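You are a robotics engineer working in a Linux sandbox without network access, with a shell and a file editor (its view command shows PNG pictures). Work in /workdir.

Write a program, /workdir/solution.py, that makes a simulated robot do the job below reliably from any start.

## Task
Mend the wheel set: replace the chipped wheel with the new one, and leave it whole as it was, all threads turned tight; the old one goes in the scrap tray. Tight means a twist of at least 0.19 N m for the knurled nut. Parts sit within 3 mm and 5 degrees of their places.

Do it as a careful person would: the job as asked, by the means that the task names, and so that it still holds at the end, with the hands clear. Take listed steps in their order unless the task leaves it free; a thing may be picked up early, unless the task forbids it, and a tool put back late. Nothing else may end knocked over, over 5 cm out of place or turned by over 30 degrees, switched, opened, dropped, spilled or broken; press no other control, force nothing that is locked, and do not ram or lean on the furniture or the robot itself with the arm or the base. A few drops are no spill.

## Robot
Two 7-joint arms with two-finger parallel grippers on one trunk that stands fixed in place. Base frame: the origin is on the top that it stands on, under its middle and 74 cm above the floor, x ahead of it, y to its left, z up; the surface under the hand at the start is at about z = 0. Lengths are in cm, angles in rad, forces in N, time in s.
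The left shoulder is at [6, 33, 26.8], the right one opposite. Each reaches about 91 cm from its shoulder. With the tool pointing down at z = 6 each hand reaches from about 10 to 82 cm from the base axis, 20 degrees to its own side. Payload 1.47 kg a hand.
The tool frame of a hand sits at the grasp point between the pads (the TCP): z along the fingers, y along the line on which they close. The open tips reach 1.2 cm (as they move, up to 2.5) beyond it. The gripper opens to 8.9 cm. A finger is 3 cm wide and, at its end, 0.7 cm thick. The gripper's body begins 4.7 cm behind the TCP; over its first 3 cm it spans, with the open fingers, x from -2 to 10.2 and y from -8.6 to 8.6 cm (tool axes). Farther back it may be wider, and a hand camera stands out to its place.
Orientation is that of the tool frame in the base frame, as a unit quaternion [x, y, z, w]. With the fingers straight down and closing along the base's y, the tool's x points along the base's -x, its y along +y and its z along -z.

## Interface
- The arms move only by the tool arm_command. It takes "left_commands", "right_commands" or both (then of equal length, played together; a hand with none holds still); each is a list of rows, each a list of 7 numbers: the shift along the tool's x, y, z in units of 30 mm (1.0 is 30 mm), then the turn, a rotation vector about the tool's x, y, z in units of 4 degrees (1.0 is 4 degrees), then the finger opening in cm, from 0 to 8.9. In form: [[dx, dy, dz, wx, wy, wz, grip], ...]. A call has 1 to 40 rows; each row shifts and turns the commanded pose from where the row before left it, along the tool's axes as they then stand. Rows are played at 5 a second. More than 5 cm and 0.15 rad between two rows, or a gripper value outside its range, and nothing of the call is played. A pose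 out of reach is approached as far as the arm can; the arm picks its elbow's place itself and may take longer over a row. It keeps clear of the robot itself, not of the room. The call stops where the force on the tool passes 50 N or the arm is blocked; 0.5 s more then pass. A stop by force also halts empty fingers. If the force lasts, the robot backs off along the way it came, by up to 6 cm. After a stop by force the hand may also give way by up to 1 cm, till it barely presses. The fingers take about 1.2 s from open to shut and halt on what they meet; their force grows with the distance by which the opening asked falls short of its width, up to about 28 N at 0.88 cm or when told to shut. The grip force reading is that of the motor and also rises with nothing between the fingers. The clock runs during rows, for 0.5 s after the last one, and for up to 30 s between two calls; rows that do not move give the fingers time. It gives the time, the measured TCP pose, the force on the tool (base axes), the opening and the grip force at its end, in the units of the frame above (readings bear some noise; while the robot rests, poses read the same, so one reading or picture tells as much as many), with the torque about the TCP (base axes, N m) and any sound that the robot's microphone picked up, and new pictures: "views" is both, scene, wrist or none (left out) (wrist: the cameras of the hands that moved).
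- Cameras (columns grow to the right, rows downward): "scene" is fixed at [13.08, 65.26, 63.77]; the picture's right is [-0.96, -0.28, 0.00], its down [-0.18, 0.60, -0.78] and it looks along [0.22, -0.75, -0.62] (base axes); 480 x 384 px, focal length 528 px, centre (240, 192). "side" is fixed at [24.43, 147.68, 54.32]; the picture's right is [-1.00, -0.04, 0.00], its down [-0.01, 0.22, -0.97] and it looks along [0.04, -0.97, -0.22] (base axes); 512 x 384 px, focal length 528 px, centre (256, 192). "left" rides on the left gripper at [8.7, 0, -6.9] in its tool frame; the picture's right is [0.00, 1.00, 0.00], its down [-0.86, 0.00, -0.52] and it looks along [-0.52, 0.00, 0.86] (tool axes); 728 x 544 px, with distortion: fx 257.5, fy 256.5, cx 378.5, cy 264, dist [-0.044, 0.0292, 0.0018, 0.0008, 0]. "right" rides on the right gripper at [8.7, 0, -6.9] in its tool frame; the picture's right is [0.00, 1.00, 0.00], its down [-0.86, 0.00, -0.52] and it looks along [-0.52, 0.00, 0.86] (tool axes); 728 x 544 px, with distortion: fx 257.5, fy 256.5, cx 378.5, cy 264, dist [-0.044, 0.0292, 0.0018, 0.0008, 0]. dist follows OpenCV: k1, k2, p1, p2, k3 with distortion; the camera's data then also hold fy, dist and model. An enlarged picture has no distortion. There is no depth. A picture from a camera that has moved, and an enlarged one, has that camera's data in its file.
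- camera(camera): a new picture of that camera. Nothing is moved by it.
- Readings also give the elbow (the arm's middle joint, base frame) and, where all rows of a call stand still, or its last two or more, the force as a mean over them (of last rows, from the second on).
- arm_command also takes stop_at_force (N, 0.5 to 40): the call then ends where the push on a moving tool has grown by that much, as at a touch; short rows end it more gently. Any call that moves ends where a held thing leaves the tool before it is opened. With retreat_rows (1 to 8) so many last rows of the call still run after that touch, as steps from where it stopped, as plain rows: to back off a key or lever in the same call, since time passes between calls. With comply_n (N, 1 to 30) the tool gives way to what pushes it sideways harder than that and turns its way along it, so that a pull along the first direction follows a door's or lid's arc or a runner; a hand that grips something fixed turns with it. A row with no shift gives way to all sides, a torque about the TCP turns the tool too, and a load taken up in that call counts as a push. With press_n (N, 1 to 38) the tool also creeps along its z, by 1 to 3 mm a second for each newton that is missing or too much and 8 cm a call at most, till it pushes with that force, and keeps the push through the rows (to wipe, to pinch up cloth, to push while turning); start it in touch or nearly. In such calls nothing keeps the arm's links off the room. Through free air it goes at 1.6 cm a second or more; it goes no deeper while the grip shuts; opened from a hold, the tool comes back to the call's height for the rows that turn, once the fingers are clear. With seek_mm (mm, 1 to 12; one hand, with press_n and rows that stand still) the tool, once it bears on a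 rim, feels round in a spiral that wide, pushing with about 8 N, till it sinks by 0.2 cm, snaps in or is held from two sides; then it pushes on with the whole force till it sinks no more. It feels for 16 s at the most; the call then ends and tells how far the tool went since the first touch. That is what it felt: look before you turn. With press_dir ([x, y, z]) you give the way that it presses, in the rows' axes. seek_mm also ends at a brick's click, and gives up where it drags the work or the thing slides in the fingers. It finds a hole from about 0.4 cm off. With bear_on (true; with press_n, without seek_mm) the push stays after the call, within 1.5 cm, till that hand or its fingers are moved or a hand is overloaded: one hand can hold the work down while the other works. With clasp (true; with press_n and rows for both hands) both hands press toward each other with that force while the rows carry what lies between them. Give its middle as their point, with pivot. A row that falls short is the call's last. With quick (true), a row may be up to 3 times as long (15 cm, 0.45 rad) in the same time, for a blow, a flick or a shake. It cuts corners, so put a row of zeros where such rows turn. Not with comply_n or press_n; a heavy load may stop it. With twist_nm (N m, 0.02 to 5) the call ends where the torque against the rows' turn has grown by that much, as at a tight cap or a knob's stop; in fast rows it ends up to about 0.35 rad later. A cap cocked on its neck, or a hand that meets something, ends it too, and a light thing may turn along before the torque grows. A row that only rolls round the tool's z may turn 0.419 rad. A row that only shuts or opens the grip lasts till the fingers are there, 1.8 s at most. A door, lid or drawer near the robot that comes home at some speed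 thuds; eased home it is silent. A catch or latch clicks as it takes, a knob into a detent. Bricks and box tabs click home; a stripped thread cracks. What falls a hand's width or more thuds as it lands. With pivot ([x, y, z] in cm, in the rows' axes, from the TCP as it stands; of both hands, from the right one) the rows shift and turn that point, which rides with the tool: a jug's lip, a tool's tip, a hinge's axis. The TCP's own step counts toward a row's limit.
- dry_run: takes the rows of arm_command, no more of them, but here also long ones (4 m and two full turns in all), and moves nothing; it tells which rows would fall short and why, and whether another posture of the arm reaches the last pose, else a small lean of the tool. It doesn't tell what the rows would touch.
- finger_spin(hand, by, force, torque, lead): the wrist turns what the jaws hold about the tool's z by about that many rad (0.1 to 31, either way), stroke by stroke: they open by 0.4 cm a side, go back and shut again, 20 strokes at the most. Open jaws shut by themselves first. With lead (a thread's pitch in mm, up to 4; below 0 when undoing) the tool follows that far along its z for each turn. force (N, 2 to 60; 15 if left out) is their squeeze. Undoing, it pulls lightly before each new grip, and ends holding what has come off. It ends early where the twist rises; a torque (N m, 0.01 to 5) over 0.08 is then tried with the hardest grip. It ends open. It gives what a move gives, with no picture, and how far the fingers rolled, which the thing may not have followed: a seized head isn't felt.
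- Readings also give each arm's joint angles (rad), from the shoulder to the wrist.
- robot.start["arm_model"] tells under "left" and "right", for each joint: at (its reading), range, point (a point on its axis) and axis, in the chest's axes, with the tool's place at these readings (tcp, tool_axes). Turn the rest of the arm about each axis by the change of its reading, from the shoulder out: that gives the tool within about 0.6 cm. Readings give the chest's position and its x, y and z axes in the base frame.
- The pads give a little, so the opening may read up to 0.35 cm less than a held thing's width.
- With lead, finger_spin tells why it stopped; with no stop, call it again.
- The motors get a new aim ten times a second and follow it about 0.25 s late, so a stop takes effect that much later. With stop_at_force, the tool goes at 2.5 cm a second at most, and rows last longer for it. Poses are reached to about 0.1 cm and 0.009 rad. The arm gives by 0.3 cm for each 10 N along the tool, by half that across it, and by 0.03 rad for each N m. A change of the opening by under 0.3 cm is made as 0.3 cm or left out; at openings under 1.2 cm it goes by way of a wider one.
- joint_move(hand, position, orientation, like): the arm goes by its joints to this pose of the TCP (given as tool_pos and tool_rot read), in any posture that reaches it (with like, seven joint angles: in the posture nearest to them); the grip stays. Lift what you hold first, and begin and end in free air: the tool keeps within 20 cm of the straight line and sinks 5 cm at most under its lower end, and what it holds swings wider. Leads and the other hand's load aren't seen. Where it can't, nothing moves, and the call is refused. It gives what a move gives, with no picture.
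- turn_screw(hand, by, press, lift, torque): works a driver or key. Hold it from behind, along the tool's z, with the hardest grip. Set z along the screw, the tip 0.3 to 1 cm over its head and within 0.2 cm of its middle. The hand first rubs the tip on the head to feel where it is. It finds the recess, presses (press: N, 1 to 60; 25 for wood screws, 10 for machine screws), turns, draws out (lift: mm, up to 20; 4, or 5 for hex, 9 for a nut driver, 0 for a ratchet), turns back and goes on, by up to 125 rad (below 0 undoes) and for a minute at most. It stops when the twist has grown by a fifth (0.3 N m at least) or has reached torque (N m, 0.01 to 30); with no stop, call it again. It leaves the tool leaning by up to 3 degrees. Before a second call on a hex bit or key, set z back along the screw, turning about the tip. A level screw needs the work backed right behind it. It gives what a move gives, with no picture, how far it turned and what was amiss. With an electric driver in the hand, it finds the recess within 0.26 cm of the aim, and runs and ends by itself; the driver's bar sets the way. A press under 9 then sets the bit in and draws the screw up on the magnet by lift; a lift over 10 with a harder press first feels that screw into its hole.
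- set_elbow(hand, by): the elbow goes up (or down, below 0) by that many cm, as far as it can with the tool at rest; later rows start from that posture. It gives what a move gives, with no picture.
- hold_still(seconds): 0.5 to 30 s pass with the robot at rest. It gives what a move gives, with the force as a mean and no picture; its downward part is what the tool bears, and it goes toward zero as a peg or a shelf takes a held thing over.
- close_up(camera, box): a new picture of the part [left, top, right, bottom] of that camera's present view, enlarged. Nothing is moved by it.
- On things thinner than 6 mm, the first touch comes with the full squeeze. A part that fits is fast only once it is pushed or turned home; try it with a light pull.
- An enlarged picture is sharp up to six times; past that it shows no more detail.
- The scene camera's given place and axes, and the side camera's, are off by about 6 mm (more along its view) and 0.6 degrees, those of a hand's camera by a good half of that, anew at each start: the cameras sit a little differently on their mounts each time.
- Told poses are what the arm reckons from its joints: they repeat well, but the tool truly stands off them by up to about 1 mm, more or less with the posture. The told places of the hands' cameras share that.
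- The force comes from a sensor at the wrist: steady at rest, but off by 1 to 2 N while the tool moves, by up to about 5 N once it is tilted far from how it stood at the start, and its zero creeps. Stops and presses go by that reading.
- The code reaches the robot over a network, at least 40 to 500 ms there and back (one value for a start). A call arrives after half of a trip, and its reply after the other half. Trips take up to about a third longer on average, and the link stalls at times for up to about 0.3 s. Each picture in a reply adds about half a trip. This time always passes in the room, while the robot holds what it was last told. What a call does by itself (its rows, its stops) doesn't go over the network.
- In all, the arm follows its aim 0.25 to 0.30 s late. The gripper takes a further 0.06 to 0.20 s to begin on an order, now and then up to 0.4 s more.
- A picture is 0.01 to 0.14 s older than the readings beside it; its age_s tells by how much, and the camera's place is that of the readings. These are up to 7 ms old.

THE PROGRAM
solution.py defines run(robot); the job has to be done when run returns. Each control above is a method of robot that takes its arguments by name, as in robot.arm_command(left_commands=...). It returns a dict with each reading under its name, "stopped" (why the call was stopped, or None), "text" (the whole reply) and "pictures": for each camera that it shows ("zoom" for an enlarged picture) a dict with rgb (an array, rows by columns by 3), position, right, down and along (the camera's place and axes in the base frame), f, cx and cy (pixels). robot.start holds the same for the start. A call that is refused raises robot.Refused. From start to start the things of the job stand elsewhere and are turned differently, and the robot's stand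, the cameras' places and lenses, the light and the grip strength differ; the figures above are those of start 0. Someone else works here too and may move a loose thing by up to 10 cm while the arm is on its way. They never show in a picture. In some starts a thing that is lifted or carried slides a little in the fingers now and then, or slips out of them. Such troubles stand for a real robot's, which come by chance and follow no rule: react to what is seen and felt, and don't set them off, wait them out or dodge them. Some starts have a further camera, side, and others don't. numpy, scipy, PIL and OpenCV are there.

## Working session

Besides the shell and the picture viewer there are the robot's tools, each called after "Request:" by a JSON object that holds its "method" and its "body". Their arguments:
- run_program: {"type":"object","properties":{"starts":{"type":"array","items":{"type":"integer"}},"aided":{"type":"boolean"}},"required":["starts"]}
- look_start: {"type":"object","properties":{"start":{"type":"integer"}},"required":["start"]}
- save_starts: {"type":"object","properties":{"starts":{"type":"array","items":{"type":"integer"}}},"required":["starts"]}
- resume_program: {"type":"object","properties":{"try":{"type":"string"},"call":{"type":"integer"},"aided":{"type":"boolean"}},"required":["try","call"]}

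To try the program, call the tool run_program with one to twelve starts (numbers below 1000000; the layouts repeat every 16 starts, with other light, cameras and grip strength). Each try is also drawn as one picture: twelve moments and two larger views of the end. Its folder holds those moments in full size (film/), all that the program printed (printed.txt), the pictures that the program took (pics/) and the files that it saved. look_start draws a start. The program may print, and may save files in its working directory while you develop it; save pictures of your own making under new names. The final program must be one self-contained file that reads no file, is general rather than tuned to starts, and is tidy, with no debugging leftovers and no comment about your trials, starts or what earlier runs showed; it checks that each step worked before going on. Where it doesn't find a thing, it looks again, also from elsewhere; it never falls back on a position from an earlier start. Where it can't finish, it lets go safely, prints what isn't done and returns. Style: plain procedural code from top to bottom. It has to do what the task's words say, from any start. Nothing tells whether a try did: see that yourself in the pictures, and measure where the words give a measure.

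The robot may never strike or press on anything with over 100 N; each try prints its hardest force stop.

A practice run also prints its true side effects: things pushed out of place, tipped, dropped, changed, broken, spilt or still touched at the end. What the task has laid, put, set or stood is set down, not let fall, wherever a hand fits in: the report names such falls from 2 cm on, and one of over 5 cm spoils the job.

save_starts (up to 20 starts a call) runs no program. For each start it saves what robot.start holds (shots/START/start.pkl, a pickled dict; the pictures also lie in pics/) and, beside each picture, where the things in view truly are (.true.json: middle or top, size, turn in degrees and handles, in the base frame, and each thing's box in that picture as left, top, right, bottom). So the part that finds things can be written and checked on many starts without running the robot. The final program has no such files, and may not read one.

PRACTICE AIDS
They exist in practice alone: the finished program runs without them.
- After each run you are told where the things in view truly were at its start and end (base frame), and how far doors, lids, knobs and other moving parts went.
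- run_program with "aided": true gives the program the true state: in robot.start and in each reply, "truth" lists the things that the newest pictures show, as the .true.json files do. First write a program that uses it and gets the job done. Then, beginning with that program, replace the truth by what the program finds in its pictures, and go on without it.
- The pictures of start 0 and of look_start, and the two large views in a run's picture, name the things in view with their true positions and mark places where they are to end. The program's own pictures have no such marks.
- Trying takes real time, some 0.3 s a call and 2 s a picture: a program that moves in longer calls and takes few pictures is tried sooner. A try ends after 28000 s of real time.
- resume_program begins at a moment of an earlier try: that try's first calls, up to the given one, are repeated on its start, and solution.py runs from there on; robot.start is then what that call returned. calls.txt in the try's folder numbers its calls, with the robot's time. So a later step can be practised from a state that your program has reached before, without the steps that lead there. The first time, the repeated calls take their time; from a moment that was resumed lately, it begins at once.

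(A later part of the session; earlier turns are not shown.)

View /workdir/m.png

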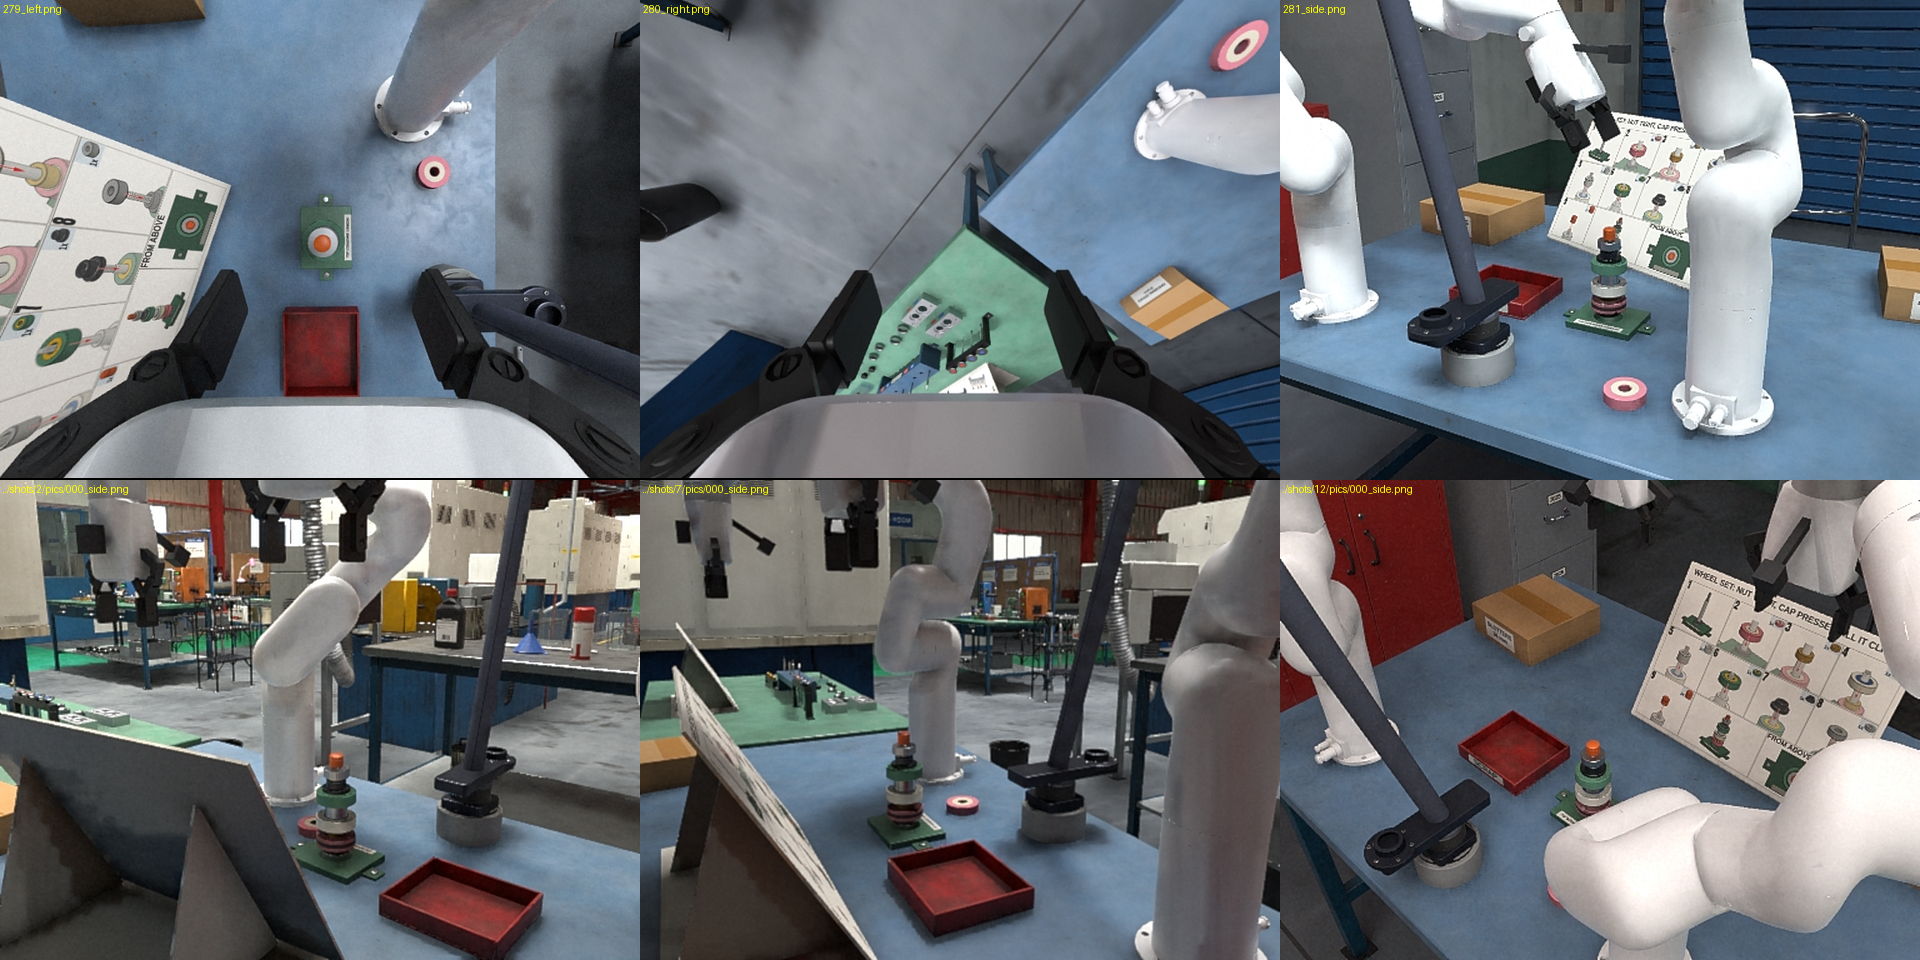

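```bash
cd /workdir; ls; ls runs; cat dev/lib.py; cat dev/pp.sh; cat dev/mont.py
```

```text
dev
m.png
pics
runs
shots
solution.py
start0
002_start2
003_start10
004_start0
005_start0
006_start0
007_start0
008_start0
009_start0
010_start0
011_start10
012_start10
013_start10
import numpy as np, cv2, pickle
from scipy.spatial.transform import Rotation as Rot
np.set_printoptions(precision=3, suppress=True, linewidth=150)
S = {}
def frame(az, lean=0):
    az, dip = np.radians(az), np.radians(90-lean)
    z = np.array([np.cos(az)*np.cos(dip), np.sin(az)*np.cos(dip), -np.sin(dip)])
    x = np.array([np.cos(az)*np.sin(dip), np.sin(az)*np.sin(dip), np.cos(dip)])
    return np.column_stack([x, np.cross(z, x), z])
def init(robot):
    S['robot'] = robot; S['r'] = robot.start; S['n'] = 0
    S['grip'] = {'left': 8.9, 'right': 8.9}
def pose(h='left'):
    r = S['r']
    return np.array(r[h+'_tool_pos'], float), Rot.from_quat(r[h+'_tool_rot']).as_matrix()
SKIP = ('clock','left_tool','right_','left_force','left_ft','left_opening','left_gripper_force','left_joint ','left_elbow','chest','left joints allow','right joints allow')
def call(name, tag='', **kw):
    r = getattr(S['robot'], name)(**kw); S['n'] += 1
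    if 'left_tool_pos' in r:
        S['r'] = r
        h = 'left'
        print(S['n'], tag or name, 't', r['clock'], r[h+'_tool_pos'], 'F', r[h+'_force'], 'T', r[h+'_ft_torque'], 'o', r[h+'_opening'], r[h+'_gripper_force'], 'q', np.round(r[h+'_joint angles'],2).tolist(), r['stopped'] or '', [l for l in r['text'].split('\n') if not l.startswith(SKIP)] or '')
    return r
def rows_to(p0, R0, p1, R1, grip, step=3.0, turn=0.12):
    rv = Rot.from_matrix(R0.T @ R1).as_rotvec()
    n = max(1, int(np.ceil(max(np.linalg.norm(p1-p0)/step, np.linalg.norm(rv)/turn))))
    rows = []; R = R0.copy()
    for i in range(n):
        d = R.T @ (p1-p0)/n
        rows.append([*(d/3.0), *(np.degrees(rv/n)/4), grip])
        R = R @ Rot.from_rotvec(rv/n).as_matrix()
    return [[float(v) for v in r] for r in rows]
def go(p1, R1=None, grip=None, h='left', step=3.0, tag='go', **kw):
    p, R = pose(h)
    if grip is not None: S['grip'][h] = grip
    rows = rows_to(p, R, np.array(p1, float), R if R1 is None else R1, S['grip'][h], step)
    for i in range(0, len(rows), 40):
        r = call('arm_command', tag, **{h+'_commands': rows[i:i+40]}, **kw)
    return r
def shift(d, step=3.0, h='left', tag='shift', **kw):
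    p, R = pose(h)
    rows = rows_to(p, R, p+np.array(d, float), R, S['grip'][h], step)
    return call('arm_command', tag, **{h+'_commands': rows}, **kw)
def grip(g, h='left', n=1, **kw):
    S['grip'][h] = g
    return call('arm_command', 'grip', **{h+'_commands': [[0,0,0,0,0,0,g]]*n}, **kw)
def project(pic, P):
    P = np.asarray(P, float); d = P - pic['position']
    z = d @ pic['along']; x = d @ pic['right']/z; y = d @ pic['down']/z
    if 'dist' in pic:
        k1,k2,p1,p2,k3 = pic['dist']; r2 = x*x+y*y; k = 1+k1*r2+k2*r2*r2
        x, y = x*k+2*p1*x*y+p2*(r2+2*x*x), y*k+p1*(r2+2*y*y)+2*p2*x*y
    return np.stack([pic['cx']+pic['f']*x, pic['cy']+pic.get('fy',pic['f'])*y], -1)
def zoom(cam, pic, P, half):
    u, v = project(pic, P)
    H, W = pic['rgb'].shape[:2]
    u = np.clip(u, half, W-half); v = np.clip(v, half*.75, H-half*.75)
    return call('close_up', camera=cam, box=[int(u-half), int(v-half*.75), int(u+half), int(v+half*.75)])['pictures']['zoom']
def reach(w):
    return float(np.interp(w, [0,2,3.2,4,5.6,7,8.9], [2.5,2.47,2.38,2.3,2.05,1.75,1.2]))
def turn_rows(ang, dz, g, n=None):
    n = n or int(np.ceil(abs(ang)/0.418))
    return [[0,0,dz/n/3,0,0,float(np.degrees(ang/n)/4),g]]*n
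def tcp_for(c, zb, w, az, lean, gap=0.15, back=0.5):
    R = frame(az, lean); u = np.array([np.cos(np.radians(az)), np.sin(np.radians(az)), 0])
    T = np.array([c[0], c[1], zb+gap+1.5*np.sin(np.radians(lean))]) + (back*u if lean else 0)
    return T - reach(w)*R[:,2], R
sed -e 's/stopped in row \([0-9]*\) (left hand): the force on the tool changed.*/TOUCH \1/' -e "s/'stops so far[^']*'//" -e "s/'left_mean force: \[[^]]*\]'//" -e 's/q \[\([^,]*, \)\{6\}/j7 [/' -e 's/\[, \]//; s/\[\]//' $1
import sys
from PIL import Image, ImageDraw
def mont(files,out,cols=2,w=None):
    ims=[Image.open(f).convert('RGB') for f in files]
    if w: ims=[i.resize((w,int(i.height*w/i.width)),Image.LANCZOS) for i in ims]
    W=max(i.width for i in ims);H=max(i.height for i in ims)
    rows=(len(ims)+cols-1)//cols
    M=Image.new('RGB',(W*cols,H*rows))
    for k,i in enumerate(ims):
        ImageDraw.Draw(i).text((3,3),files[k][-28:],fill=(255,255,0))
        M.paste(i,(W*(k%cols),H*(k//cols)))
    M.save(out)
if __name__=='__main__':
    mont(sys.argv[3:],'/workdir/m.png',int(sys.argv[1]),int(sys.argv[2]))
```

```bash
cd /workdir; cat solution.py | tail -60; ls shots/0 shots/0/pics; cat shots/0/pics/*left.true.json | head -80
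```

```text
    for i in range(0, len(rows), 40):
        r = call('arm_command', tag, **{h+'_commands': rows[i:i+40]}, **kw)
    return r
def shift(d, step=3.0, h='left', tag='shift', **kw):
    p, R = pose(h)
    rows = rows_to(p, R, p+np.array(d, float), R, S['grip'][h], step)
    return call('arm_command', tag, **{h+'_commands': rows}, **kw)
def grip(g, h='left', n=1, **kw):
    S['grip'][h] = g
    return call('arm_command', 'grip', **{h+'_commands': [[0,0,0,0,0,0,g]]*n}, **kw)
def project(pic, P):
    P = np.asarray(P, float); d = P - pic['position']
    z = d @ pic['along']; x = d @ pic['right']/z; y = d @ pic['down']/z
    if 'dist' in pic:
        k1,k2,p1,p2,k3 = pic['dist']; r2 = x*x+y*y; k = 1+k1*r2+k2*r2*r2
        x, y = x*k+2*p1*x*y+p2*(r2+2*x*x), y*k+p1*(r2+2*y*y)+2*p2*x*y
    return np.stack([pic['cx']+pic['f']*x, pic['cy']+pic.get('fy',pic['f'])*y], -1)
def zoom(cam, pic, P, half):
    u, v = project(pic, P)
    H, W = pic['rgb'].shape[:2]
    u = np.clip(u, half, W-half); v = np.clip(v, half*.75, H-half*.75)
    return call('close_up', camera=cam, box=[int(u-half), int(v-half*.75), int(u+half), int(v+half*.75)])['pictures']['zoom']
def reach(w):
    return float(np.interp(w, [0,2,3.2,4,5.6,7,8.9], [2.5,2.47,2.38,2.3,2.05,1.75,1.2]))
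def turn_rows(ang, dz, g, n=None):
    n = n or int(np.ceil(abs(ang)/0.418))
    return [[0,0,dz/n/3,0,0,float(np.degrees(ang/n)/4),g]]*n
def tcp_for(c, zb, w, az, lean, gap=0.15, back=0.5):
    R = frame(az, lean); u = np.array([np.cos(np.radians(az)), np.sin(np.radians(az)), 0])
    T = np.array([c[0], c[1], zb+gap+1.5*np.sin(np.radians(lean))]) + (back*u if lean else 0)
    return T - reach(w)*R[:,2], R

def probe(h, p1, R1):
    p, R = pose(h)
    up = np.array([p1[0], p1[1], 22.])
    rows = rows_to(p, R, up, R1, 7.4, 8, 0.4) + rows_to(up, R1, np.array(p1, float), R1, 7.4, 8)
    t = S['robot'].dry_run(**{h+'_commands': rows})['text']
    if 'short' not in t: return '#', t
    if 'another posture' in t: return 'p', t
    return ('o' if 'other arm' in t else 'b' if 'body' in t else '.'), t

def run(robot):
    init(robot)
    go([14,-72,42], frame(-200), h='right')
    go([-22,-62,42], frame(-230), h='right')
    print(S['r']['right_joint angles'], S['r']['right_elbow'])
    go([24,-8,28], frame(-90), 7.4)
    W = [(11.8,-22.5), (2.1,-21.3), (22.1,-24.6), (26.9,-35.3)]
    azs = range(-210, 91, 20)
    print(list(azs))
    for w in W:
        for lean in (0, 25, 45):
            print('left', w, lean, ''.join(probe('left', *tcp_for(w, 0, 5.6, az, lean))[0] for az in azs))
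    for az in (-90,):
        print('left top-down az', az)
        for x in range(32, 0, -5):
            print('%3d'%x, ''.join(probe('left', [x,y,2.5], frame(az))[0] for y in range(5, -45, -5)))
    go([20,-8,30], frame(-90,30), 8.9, views='both')
    call('camera', camera='right')
    call('camera', camera='side')
shots/0:
pics
start.pkl

shots/0/pics:
000_left.json
000_left.png
000_left.true.json
000_right.json
000_right.png
000_right.true.json
000_scene.json
000_scene.png
000_scene.true.json
000_side.json
000_side.png
000_side.true.json
{"time_s": 0.0, "things": [{"name": "new wheel", "centre": [11.8, -22.5, 0.8], "size": [5.6, 5.6, 1.6], "yaw": 158.0, "tilt": 0, "foot_top_z": [0.0, 1.6], "box": [142, -112, 191, -87]}, {"name": "white wheel", "centre": [21.0, -10.0, 6.4], "size": [5.6, 5.6, 1.6], "yaw": -90.0, "tilt": 0, "foot_top_z": [5.6, 7.2], "box": [284, -31, 336, 41]}, {"name": "long spacer", "centre": [21.0, -10.0, 8.2], "size": [3.2, 3.2, 2.0], "yaw": -90.0, "tilt": 0, "foot_top_z": [7.2, 9.2]}, {"name": "green wheel", "centre": [21.0, -10.0, 10.0], "size": [5.6, 5.6, 1.6], "yaw": -90.0, "tilt": 0, "foot_top_z": [9.2, 10.8], "box": [245, -97, 330, 31]}, {"name": "clamping flange", "centre": [21.0, -10.0, 11.6], "size": [4.0, 4.0, 1.6], "yaw": -90.0, "tilt": 0, "foot_top_z": [10.8, 12.4], "box": [260, -72, 316, 11]}, {"name": "knurled nut", "centre": [21.0, -10.0, 13.3], "size": [3.6, 3.6, 1.6], "yaw": -90.0, "tilt": 0, "foot_top_z": [12.5, 14.1], "box": [239, -98, 306, -4]}, {"name": "thread cap", "centre": [21.0, -10.0, 15.2], "size": [1.9, 1.9, 1.7], "yaw": -90.0, "tilt": 0, "foot_top_z": [14.3, 16.0], "box": [239, -98, 286, -33]}, {"name": "chipped wheel", "centre": [21.0, -10.0, 3.6], "size": [5.6, 5.6, 1.6], "yaw": -90.0, "tilt": 0, "foot_top_z": [2.8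, 4.4], "box": [295, -13, 340, 47]}, {"name": "scrap tray", "top": [22.0, 10.0, 0.4], "size": [13.8, 11.8], "yaw": -90.0}, {"name": "leaflet", "centre": [55.9, -8.0, 13.3], "size": [42.0, 19.3, 26.5], "yaw": -106.0, "tilt": 0, "foot_top_z": [0.0, 26.5], "box": [74, 196, 498, 494]}, {"name": "scrap tray", "centre": [22.0, 10.0, 1.4], "size": [15.0, 13.0, 2.8], "yaw": -90.0, "tilt": 0, "foot_top_z": [0.0, 2.8], "box": [424, -101, 627, 100]}, {"name": "dressing stick carton", "centre": [53.0, -57.0, 3.0], "size": [18.0, 20.0, 6.0], "yaw": -83.0, "tilt": 0, "foot_top_z": [0.0, 6.0], "box": [-168, 193, 154, 348]}]}
```

View /workdir/start0/pics/000_scene.png

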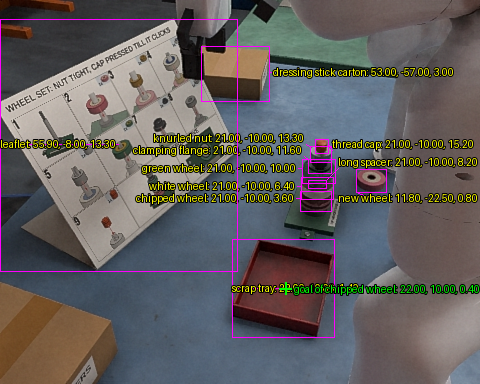

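```bash
cd /workdir; ls runs/013_start10 runs/013_start10/pics runs/009_start0/pics runs/008_start0/pics runs/007_start0/pics; python3 -c "
import pickle
d=pickle.load(open('shots/0/start.pkl','rb'))
print(d.keys())
print(d['arm_model'])
print({k:(v if k!='rgb' else v.shape) for k,v in d['pictures']['left'].items()})
print(d['text'])
"
```

```text
runs/007_start0/pics:
047_zoom.json
047_zoom.png
048_side.json
048_side.png
059_left.json
059_left.png
062_zoom.json
062_zoom.png
063_left.json
063_left.png
072_left.json
072_left.png
074_left.json
074_left.png
077_zoom.json
077_zoom.png
078_left.json
078_left.png
079_zoom.json
079_zoom.png
085_left.json
085_left.png
088_left.json
088_left.png
091_left.json
091_left.png
093_zoom.json
093_zoom.png
094_left.json
094_left.png
095_zoom.json
095_zoom.png
101_left.json
101_left.png
104_left.json
104_left.png
107_left.json
107_left.png
109_zoom.json
109_zoom.png
110_left.json
110_left.png
111_zoom.json
111_zoom.png
117_left.json
117_left.png
120_left.json
120_left.png
123_left.json
123_left.png
125_zoom.json
125_zoom.png
126_left.json
126_left.png
127_zoom.json
127_zoom.png
133_left.json
133_left.png
136_left.json
136_left.png
139_left.json
139_left.png
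141_zoom.json
141_zoom.png
142_left.json
142_left.png
143_zoom.json
143_zoom.png
149_left.json
149_left.png

runs/008_start0/pics:
048_zoom.json
048_zoom.png
049_side.json
049_side.png
050_left.json
050_left.png
051_zoom.json
051_zoom.png
056_zoom.json
056_zoom.png
107_zoom.json
107_zoom.png
156_left.json
156_left.png
157_zoom.json
157_zoom.png
161_left.json
161_left.png
162_zoom.json
162_zoom.png
179_zoom.json
179_zoom.png
182_zoom.json
182_zoom.png

runs/009_start0/pics:
148_side.json
148_side.png
167_zoom.json
167_zoom.png

runs/013_start10:
calls.txt
film
film.png
pics
printed.txt
solution.py

runs/013_start10/pics:
000_left.json
000_left.png
000_right.json
000_right.png
000_scene.json
000_scene.png
000_side.json
000_side.png
279_left.json
279_left.png
279_scene.json
279_scene.png
280_right.json
280_right.png
281_side.json
281_side.png
dict_keys(['stopped', 'text', 'clock', 'left_tool_pos', 'left_tool_rot', 'left_force', 'left_ft_torque', 'left_opening', 'left_gripper_force', 'left_joint angles', 'left_elbow', 'right_tool_pos', 'right_tool_rot', 'right_force', 'right_ft_torque', 'right_opening', 'right_gripper_force', 'right_joint angles', 'right_elbow', 'chest position', 'chest axes', 'pictures', 'arm_model'])
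{'left': {'at': [0.71593, 0.04328, 0.12409, 1.74044, -0.00559, 1.35822, -2.30122], 'range': [[-3.05433, 3.05433], [-2.02458, 2.05949], [-3.05433, 3.05433], [-0.05236, 3.15905], [-3.05433, 3.05433], [-1.65806, 3.10669], [-3.05433, 3.05433]], 'point': [[6.0, 33.0, 0.0], [6.0, 33.0, 0.0], [6.96, 32.17, 29.28], [10.46, 28.26, 29.05], [33.9, 2.12, 29.4], [33.9, 2.12, 29.4], [38.97, -3.55, 19.7]], 'axis': [[0.0, 0.0, -1.0], [0.6563, 0.7545, 0.0], [-0.0326, 0.0284, -0.9991], [0.7446, 0.6675, -0.0054], [-0.6517, 0.7286, 0.211], [0.7453, 0.6667, 0.0], [0.0, 0.0, 1.0]], 'slides': [False, False, False, False, False, False, False], 'tcp': [38.97, -3.55, 4.72], 'tool_axes': [[-1.0, 0.0007, 0.0], [0.0007, 1.0, 0.0], [0.0, 0.0, -1.0]]}, 'right': {'at': [-0.92363, -0.78313, 0.51103, 2.2431, 0.35273, 1.61059, 2.61084], 'range': [[-3.05433, 3.05433], [-2.02458, 2.05949], [-3.05433, 3.05433], [-0.05236, 3.15905], [-3.05433, 3.05433], [-1.65806, 3.10669], [-3.05433, 3.05433]], 'point': [[6.0, -33.0, 0.0], [6.0, -33.0, 0.0], [-6.46, -16.51, 20.77], [-2.46, -17.55, 24.0], [28.16, -32.41, 32.64], [28.16, -32.41, 32.64], [34.72, -36.26, 22.94]], 'axis': [[0.0, 0.0, 1.0], [0.7978, 0.6029, 0.0], [-0.4254, 0.5628, 0.7087], [0.4869, 0.8024, -0.345], [0.8618, -0.5057, 0.0401], [0.5061, 0.8625, 0.0001], [0.0004, -0.0001, -1.0]], 'slides': [False, False, False, False, False, False, False], 'tcp': [34.73, -36.26, 7.96], 'tool_axes': [[-1.0, -0.0002, -0.0004], [-0.0002, 1.0, -0.0001], [0.0004, -0.0001, -1.0]]}}
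{'position': array([30.31, -3.55, 38.44]), 'right': array([2.5e-03, 1.0e+00, 2.0e-04]), 'down': array([ 0.8554, -0.0023,  0.518 ]), 'along': array([ 0.518 , -0.0011, -0.8554]), 'f': 257.5, 'cx': 378.5, 'cy': 264.0, 'fy': 256.5, 'dist': array([-0.044 ,  0.0292,  0.0018,  0.0008,  0.    ]), 'model': 'radial', 'age_s': 0.1, 'rgb': (544, 728, 3)}
clock: 0.0
left_tool_pos: [38.98, -3.55, 31.51]
left_tool_rot: [0.0, 1.0, 0.0, 0.0]
left_force: [0.1, 0.0, -0.1]
left_ft_torque: [0.01, 0.01, 0.0]
left_opening: 8.88
left_gripper_force: 0.1
left_joint angles: [0.716, 0.044, 0.124, 1.74, -0.005, 1.358, -2.302]
left_elbow: [10.5, 28.29, 55.92]
right_tool_pos: [34.72, -36.25, 34.75]
right_tool_rot: [0.0, 1.0, 0.0, 0.0]
right_force: [0.0, 0.0, 0.0]
right_ft_torque: [0.0, 0.0, 0.0]
right_opening: 8.88
right_gripper_force: 0.1
right_joint angles: [-0.923, -0.784, 0.511, 2.243, 0.353, 1.611, 2.611]
right_elbow: [-2.5, -17.6, 50.81]
chest position: [0.0, 0.0, 26.81]
chest axes: [[1.0, 0.0, 0.0], [0.0, 1.0, 0.0], [0.0, 0.0, 1.0]]
```

```bash
cd /workdir/runs/007_start0/pics; python3 /workdir/dev/mont.py 4 400 059_left.png 062_zoom.png 072_left.png 074_left.png 077_zoom.png 079_zoom.png 091_left.png 093_zoom.png 095_zoom.png 107_left.png 109_zoom.png 111_zoom.png 125_zoom.png 127_zoom.png 141_zoom.png 143_zoom.png
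```

```text
(no output)
```

View /workdir/m.png

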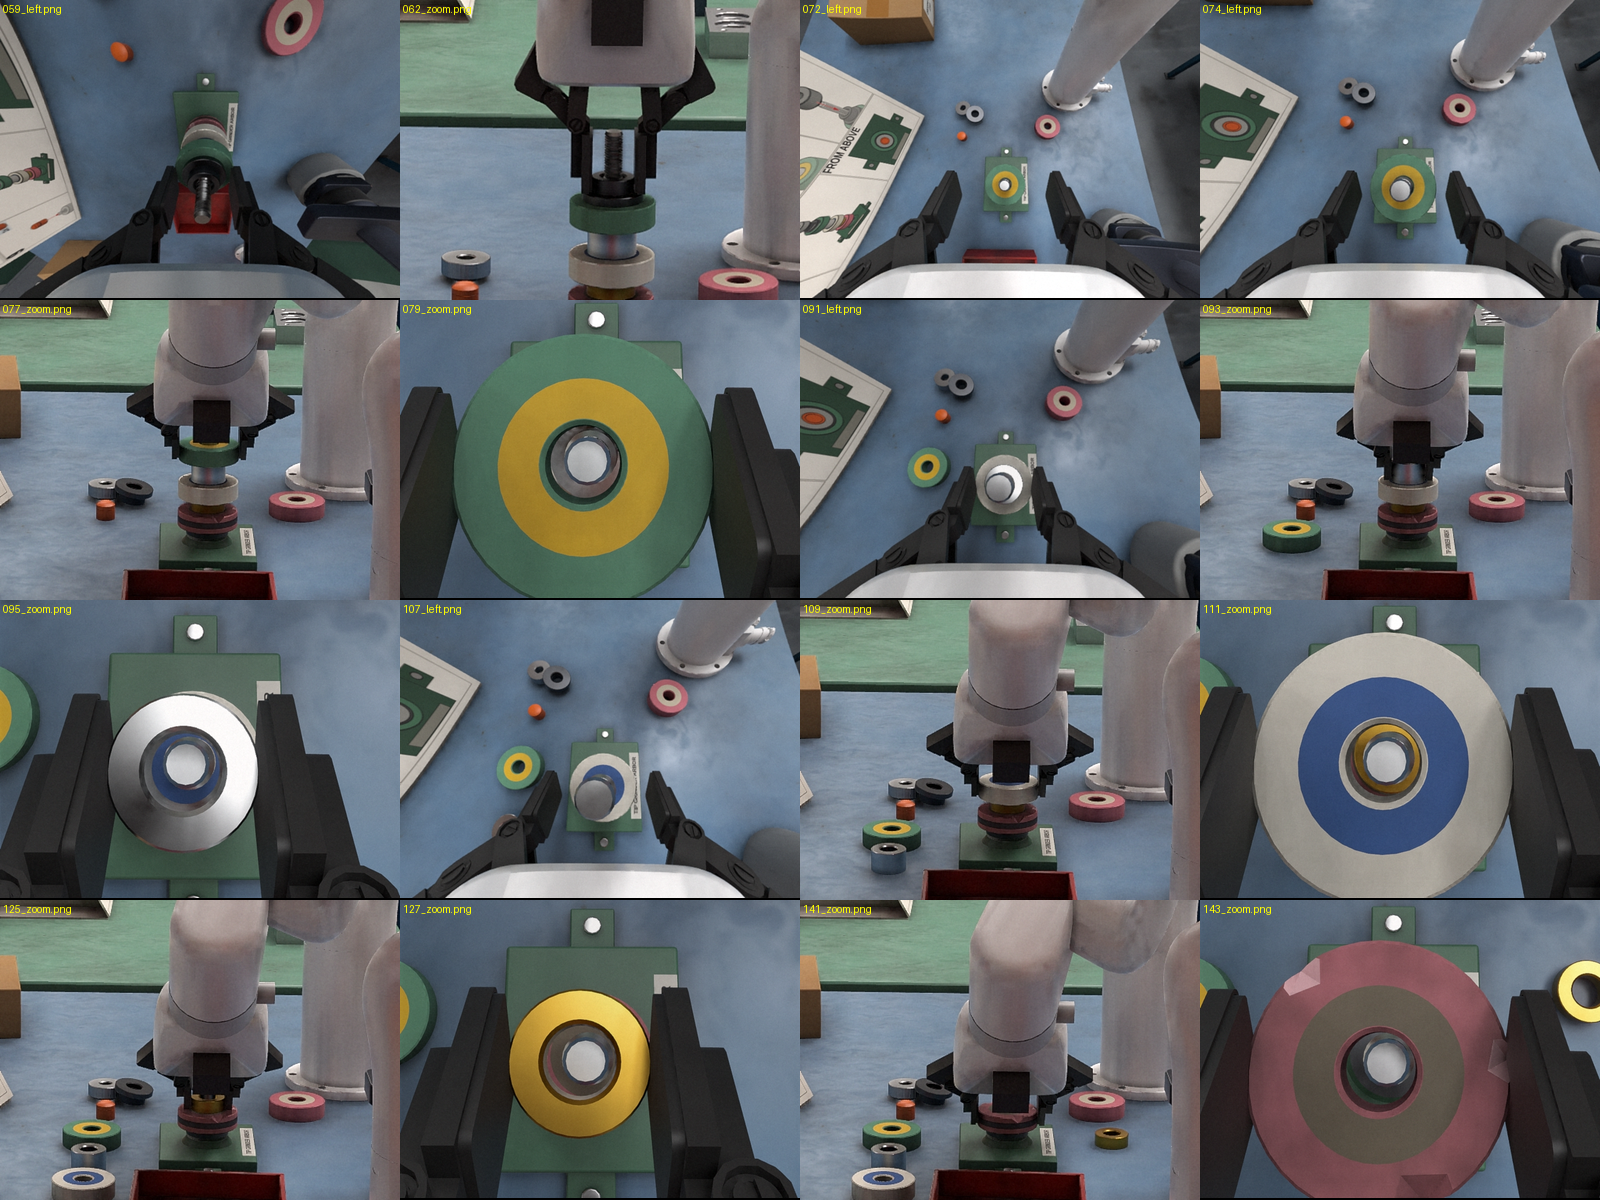

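View /workdir/runs/013_start10/pics/279_left.png

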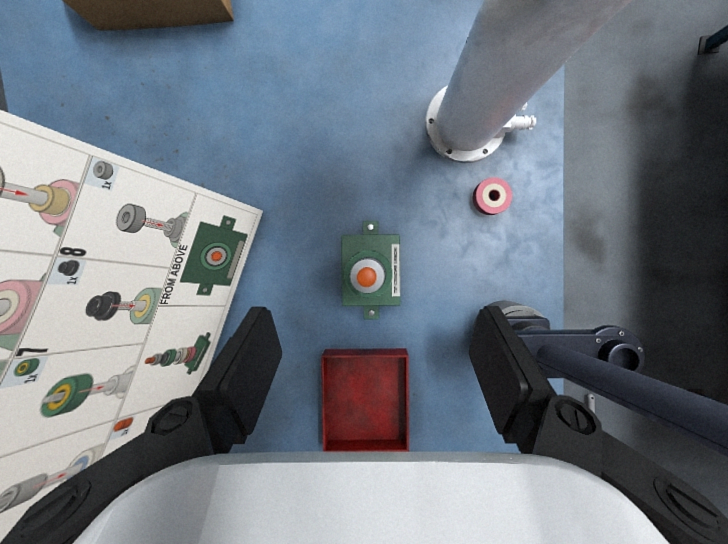

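```bash
cd /workdir; cat runs/007_start0/pics/078_left.json; echo; cat runs/007_start0/pics/079_zoom.json; echo; tail -30 runs/007_start0/calls.txt | cut -c1-200; grep -h "stopped\|heard" runs/00[4-9]*/printed.txt runs/010*/printed.txt | sed 's/.*q \[[^]]*\]//' | cut -c1-420 | sort | uniq | awk 'NR%4==1' | head -12
```

```text
{"position": [20.92, -10.34, 29.99], "right": [-1.0, 0.0063, -0.0063], "down": [0.0076, 0.9719, -0.2354], "along": [0.0047, -0.2354, -0.9719], "f": 257.5, "cx": 378.5, "cy": 264.0, "fy": 256.5, "dist": [-0.044, 0.0292, 0.0018, 0.0008, 0], "model": "radial", "age_s": 0.097}
{"position": [20.93, -10.35, 30.0], "right": [-1.0, 0.0061, -0.0062], "down": [0.0074, 0.9718, -0.2358], "along": [0.0047, -0.2359, -0.9718], "f": 1019.6, "cx": 366.4, "cy": -3.8, "age_s": 0.084}
93 176.3 s arm_command
94 177.8 s arm_command
95 180.3 s arm_command
96 181.1 s arm_command
97 187.3 s arm_command
98 188.7 s arm_command
99 190.5 s arm_command
100 190.6 s close_up
101 192.8 s arm_command
102 192.9 s close_up
103 194.5 s arm_command
104 196.3 s arm_command
105 198.1 s arm_command
106 199.3 s arm_command
107 200.3 s arm_command
108 201.8 s arm_command
109 203.3 s arm_command
110 204.1 s arm_command
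111 210.2 s arm_command
112 211.8 s arm_command
113 213.7 s arm_command
114 213.7 s close_up
115 216.4 s arm_command
116 216.6 s close_up
117 218.9 s arm_command
118 220.7 s arm_command
119 222.4 s arm_command
120 223.6 s arm_command
121 224.6 s arm_command
122 226.1 s arm_command
  ['heard: pop']
 stopped in row 13 (left hand): the force on the tool changed by as much as was asked; the commanded pose now lies on the row's line, as far along as the tool got ["stopped in row 13 (left hand): the force on the tool changed by as much as was asked; the commanded pose now lies on the row's line, as far along as the tool got"]
 stopped in row 2 (left hand): the force on the tool passed its limit at 50 N (the readings are from after the stop); the commanded pose is now the measured one ['stops so far: 1, the hardest at 50 N', 'stopped in row 2 (left hand): the force on the tool passed its limit at 50 N (the readings are from after the stop); the commanded pose is now the measured one']
 stopped in row 5 (left hand): the force on the tool changed by as much as was asked; the commanded pose now lies on the row's line, as far along as the tool got ['stops so far: 1, the hardest at 57 N', "stopped in row 5 (left hand): the force on the tool changed by as much as was asked; the commanded pose now lies on the row's line, as far along as the tool got"]
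 stopped in row 7 (left hand): the force on the tool changed by as much as was asked; the commanded pose now lies on the row's line, as far along as the tool got ["stopped in row 7 (left hand): the force on the tool changed by as much as was asked; the commanded pose now lies on the row's line, as far along as the tool got"]
```

```bash
cd /workdir; python3 - <<'E'
import json,glob,pickle,numpy as np
for s in range(16):
    T={}
    for f in glob.glob(f'shots/{s}/pics/*.true.json'):
        for t in json.load(open(f))['things']:
            if 'centre' in t: T[t['name']]=t
    d=pickle.load(open(f'shots/{s}/start.pkl','rb'))
    l=T.get('leaflet'); 
    print(s, 'S',T.get('white wheel',T.get('green wheel',{})).get('centre'), 'leaf',l and (l['centre'][:2],l['yaw']), 'tray',T.get('scrap tray',{}).get('yaw'), d['left_tool_pos'], d['right_tool_pos'], d['left_tool_rot'], d['left_joint angles'][6], d['right_joint angles'][6], d['chest position'])
E
```

```text
0 S [21.0, -10.0, 6.4] leaf ([55.9, -8.0], -106.0) tray -90.0 [38.98, -3.55, 31.51] [34.72, -36.25, 34.75] [0.0, 1.0, 0.0, 0.0] -2.302 2.611 [0.0, 0.0, 26.81]
1 S [21.0, -20.0, 6.4] leaf ([56.4, -25.5], -108.0) tray -90.0 [31.73, -4.41, 38.74] [43.15, -47.53, 39.58] [-0.001, 1.0, 0.0, 0.0] -2.182 2.569 [-0.0, 0.01, 26.78]
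2 S [21.0, -10.0, 6.4] leaf ([51.3, -13.8], -82.0) tray None [39.13, 1.1, 42.15] [35.39, -35.83, 34.19] [0.0, 1.0, 0.001, 0.0] -2.375 2.628 [-0.01, -0.01, 26.8]
3 S [21.0, -10.0, 6.4] leaf ([48.2, -7.5], -79.0) tray -90.0 [39.14, 1.06, 40.47] [39.37, -48.51, 34.48] [0.0, 1.0, 0.0, 0.0] -2.377 2.489 [0.0, 0.01, 26.81]
4 S [21.0, -10.0, 6.4] leaf ([54.5, -22.4], -100.0) tray -90.0 [38.99, 3.64, 31.54] [35.66, -29.47, 35.15] [0.0, 1.0, 0.0, 0.0] -2.424 -2.409 [-0.02, 0.01, 26.82]
5 S [16.0, -15.0, 6.4] leaf ([46.5, -13.9], -82.0) tray None [32.01, -1.37, 44.43] [33.89, -51.8, 37.39] [-0.001, 1.0, 0.0, 0.0] -2.222 2.409 [-0.0, -0.0, 26.79]
6 S [21.0, -10.0, 6.4] leaf ([61.0, -1.0], -92.0) tray None [39.11, 1.85, 41.72] [39.63, -41.79, 38.86] [0.0, 1.0, 0.001, 0.0] -2.395 2.583 [-0.01, 0.0, 26.8]
7 S [21.0, -10.0, 6.4] leaf ([45.2, 1.5], -90.0) tray -90.0 [31.86, 2.82, 40.11] [42.96, -45.14, 36.76] [0.0, 1.0, 0.001, -0.001] -2.311 2.56 [-0.01, 0.01, 26.8]
8 S [16.0, -15.0, 6.4] leaf ([45.2, -9.3], -101.0) tray None [31.5, -5.76, 42.73] [42.49, -47.53, 41.44] [0.0, 1.0, 0.0, 0.0] -2.152 2.56 [-0.01, 0.01, 26.81]
9 S [16.0, -15.0, 6.4] leaf ([51.5, -15.9], -100.0) tray -90.0 [39.16, -2.21, 37.81] [42.37, -46.5, 40.69] [0.0, 1.0, 0.0, 0.001] -2.321 2.557 [-0.01, 0.0, 26.81]
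10 S [21.0, -10.0, 6.4] leaf ([54.1, -3.1], -110.0) tray -90.0 [39.14, -0.43, 39.29] [40.3, -41.12, 35.57] [0.001, 1.0, 0.0, 0.0] -2.353 2.595 [-0.03, 0.01, 26.79]
11 S [21.0, -10.0, 6.4] leaf ([44.2, 3.4], -89.0) tray -90.0 [39.04, -2.67, 37.95] [27.1, -28.27, 42.97] [0.0, 1.0, 0.0, 0.0] -2.314 -2.349 [-0.01, -0.01, 26.8]
12 S [21.0, -10.0, 6.4] leaf ([53.7, -18.9], -92.0) tray -90.0 [39.15, 1.12, 39.47] [34.57, -30.65, 40.07] [0.0, 1.0, 0.0, 0.0] -2.377 -2.435 [0.02, 0.02, 26.8]
13 S [21.0, -15.0, 6.4] leaf ([59.0, -9.4], -100.0) tray -90.0 [38.68, -5.99, 31.57] [35.92, -53.07, 36.2] [-0.001, 1.0, -0.001, 0.0] -2.262 2.442 [0.0, -0.01, 26.8]
14 S [21.0, -15.0, 6.4] leaf ([53.9, -19.1], -107.0) tray -90.0 [38.98, -3.59, 31.58] [34.43, -44.89, 34.62] [0.0, 1.0, -0.001, 0.0] -2.3 2.522 [-0.01, -0.0, 26.81]
15 S [21.0, -10.0, 6.4] leaf ([58.3, -17.4], -93.0) tray None [46.22, 1.25, 38.25] [35.96, -41.65, 42.7] [0.0, 1.0, 0.0, 0.0] -2.464 2.567 [0.02, 0.0, 26.78]
```

```bash
cd /workdir/runs; ls 004_start0/pics 005_start0/pics 006_start0/pics 010_start0/pics | grep png | tr '\n' ' '; for f in 00[4-9]_start0/pics/*zoom.json; do python3 -c "
import json,sys
d=json.load(open('$f')); print('$f', d['position'], d['f'])"; done | awk '{print $1,$2,$3,$4,$5}' | sed 's/_start0.pics//' | column -c 200
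```

```text
000_left.png 000_right.png 000_scene.png 000_side.png 005_zoom.png 008_zoom.png 012_zoom.png 015_zoom.png 019_zoom.png 020_left.png 020_scene.png 021_left.png 021_scene.png 023_left.png 023_scene.png 024_zoom.png 025_zoom.png 000_left.png 000_right.png 000_scene.png 000_side.png 022_zoom.png 032_left.png 033_zoom.png 043_left.png 048_zoom.png 051_zoom.png 054_zoom.png 057_zoom.png 060_zoom.png 000_left.png 000_right.png 000_scene.png 000_side.png 021_zoom.png 034_zoom.png 045_left.png 046_zoom.png 185_zoom.png 186_side.png 205_zoom.png bash: column: command not found
```

```bash
cd /workdir/runs; python3 /workdir/dev/mont.py 4 440 004_start0/pics/005_zoom.png 004_start0/pics/008_zoom.png 004_start0/pics/012_zoom.png 004_start0/pics/015_zoom.png 004_start0/pics/019_zoom.png 005_start0/pics/022_zoom.png 005_start0/pics/033_zoom.png 005_start0/pics/048_zoom.png 005_start0/pics/060_zoom.png 006_start0/pics/034_zoom.png 006_start0/pics/046_zoom.png 008_start0/pics/051_zoom.png 008_start0/pics/056_zoom.png 008_start0/pics/157_zoom.png 008_start0/pics/162_zoom.png 010_start0/pics/205_zoom.png
```

```text
(no output)
```

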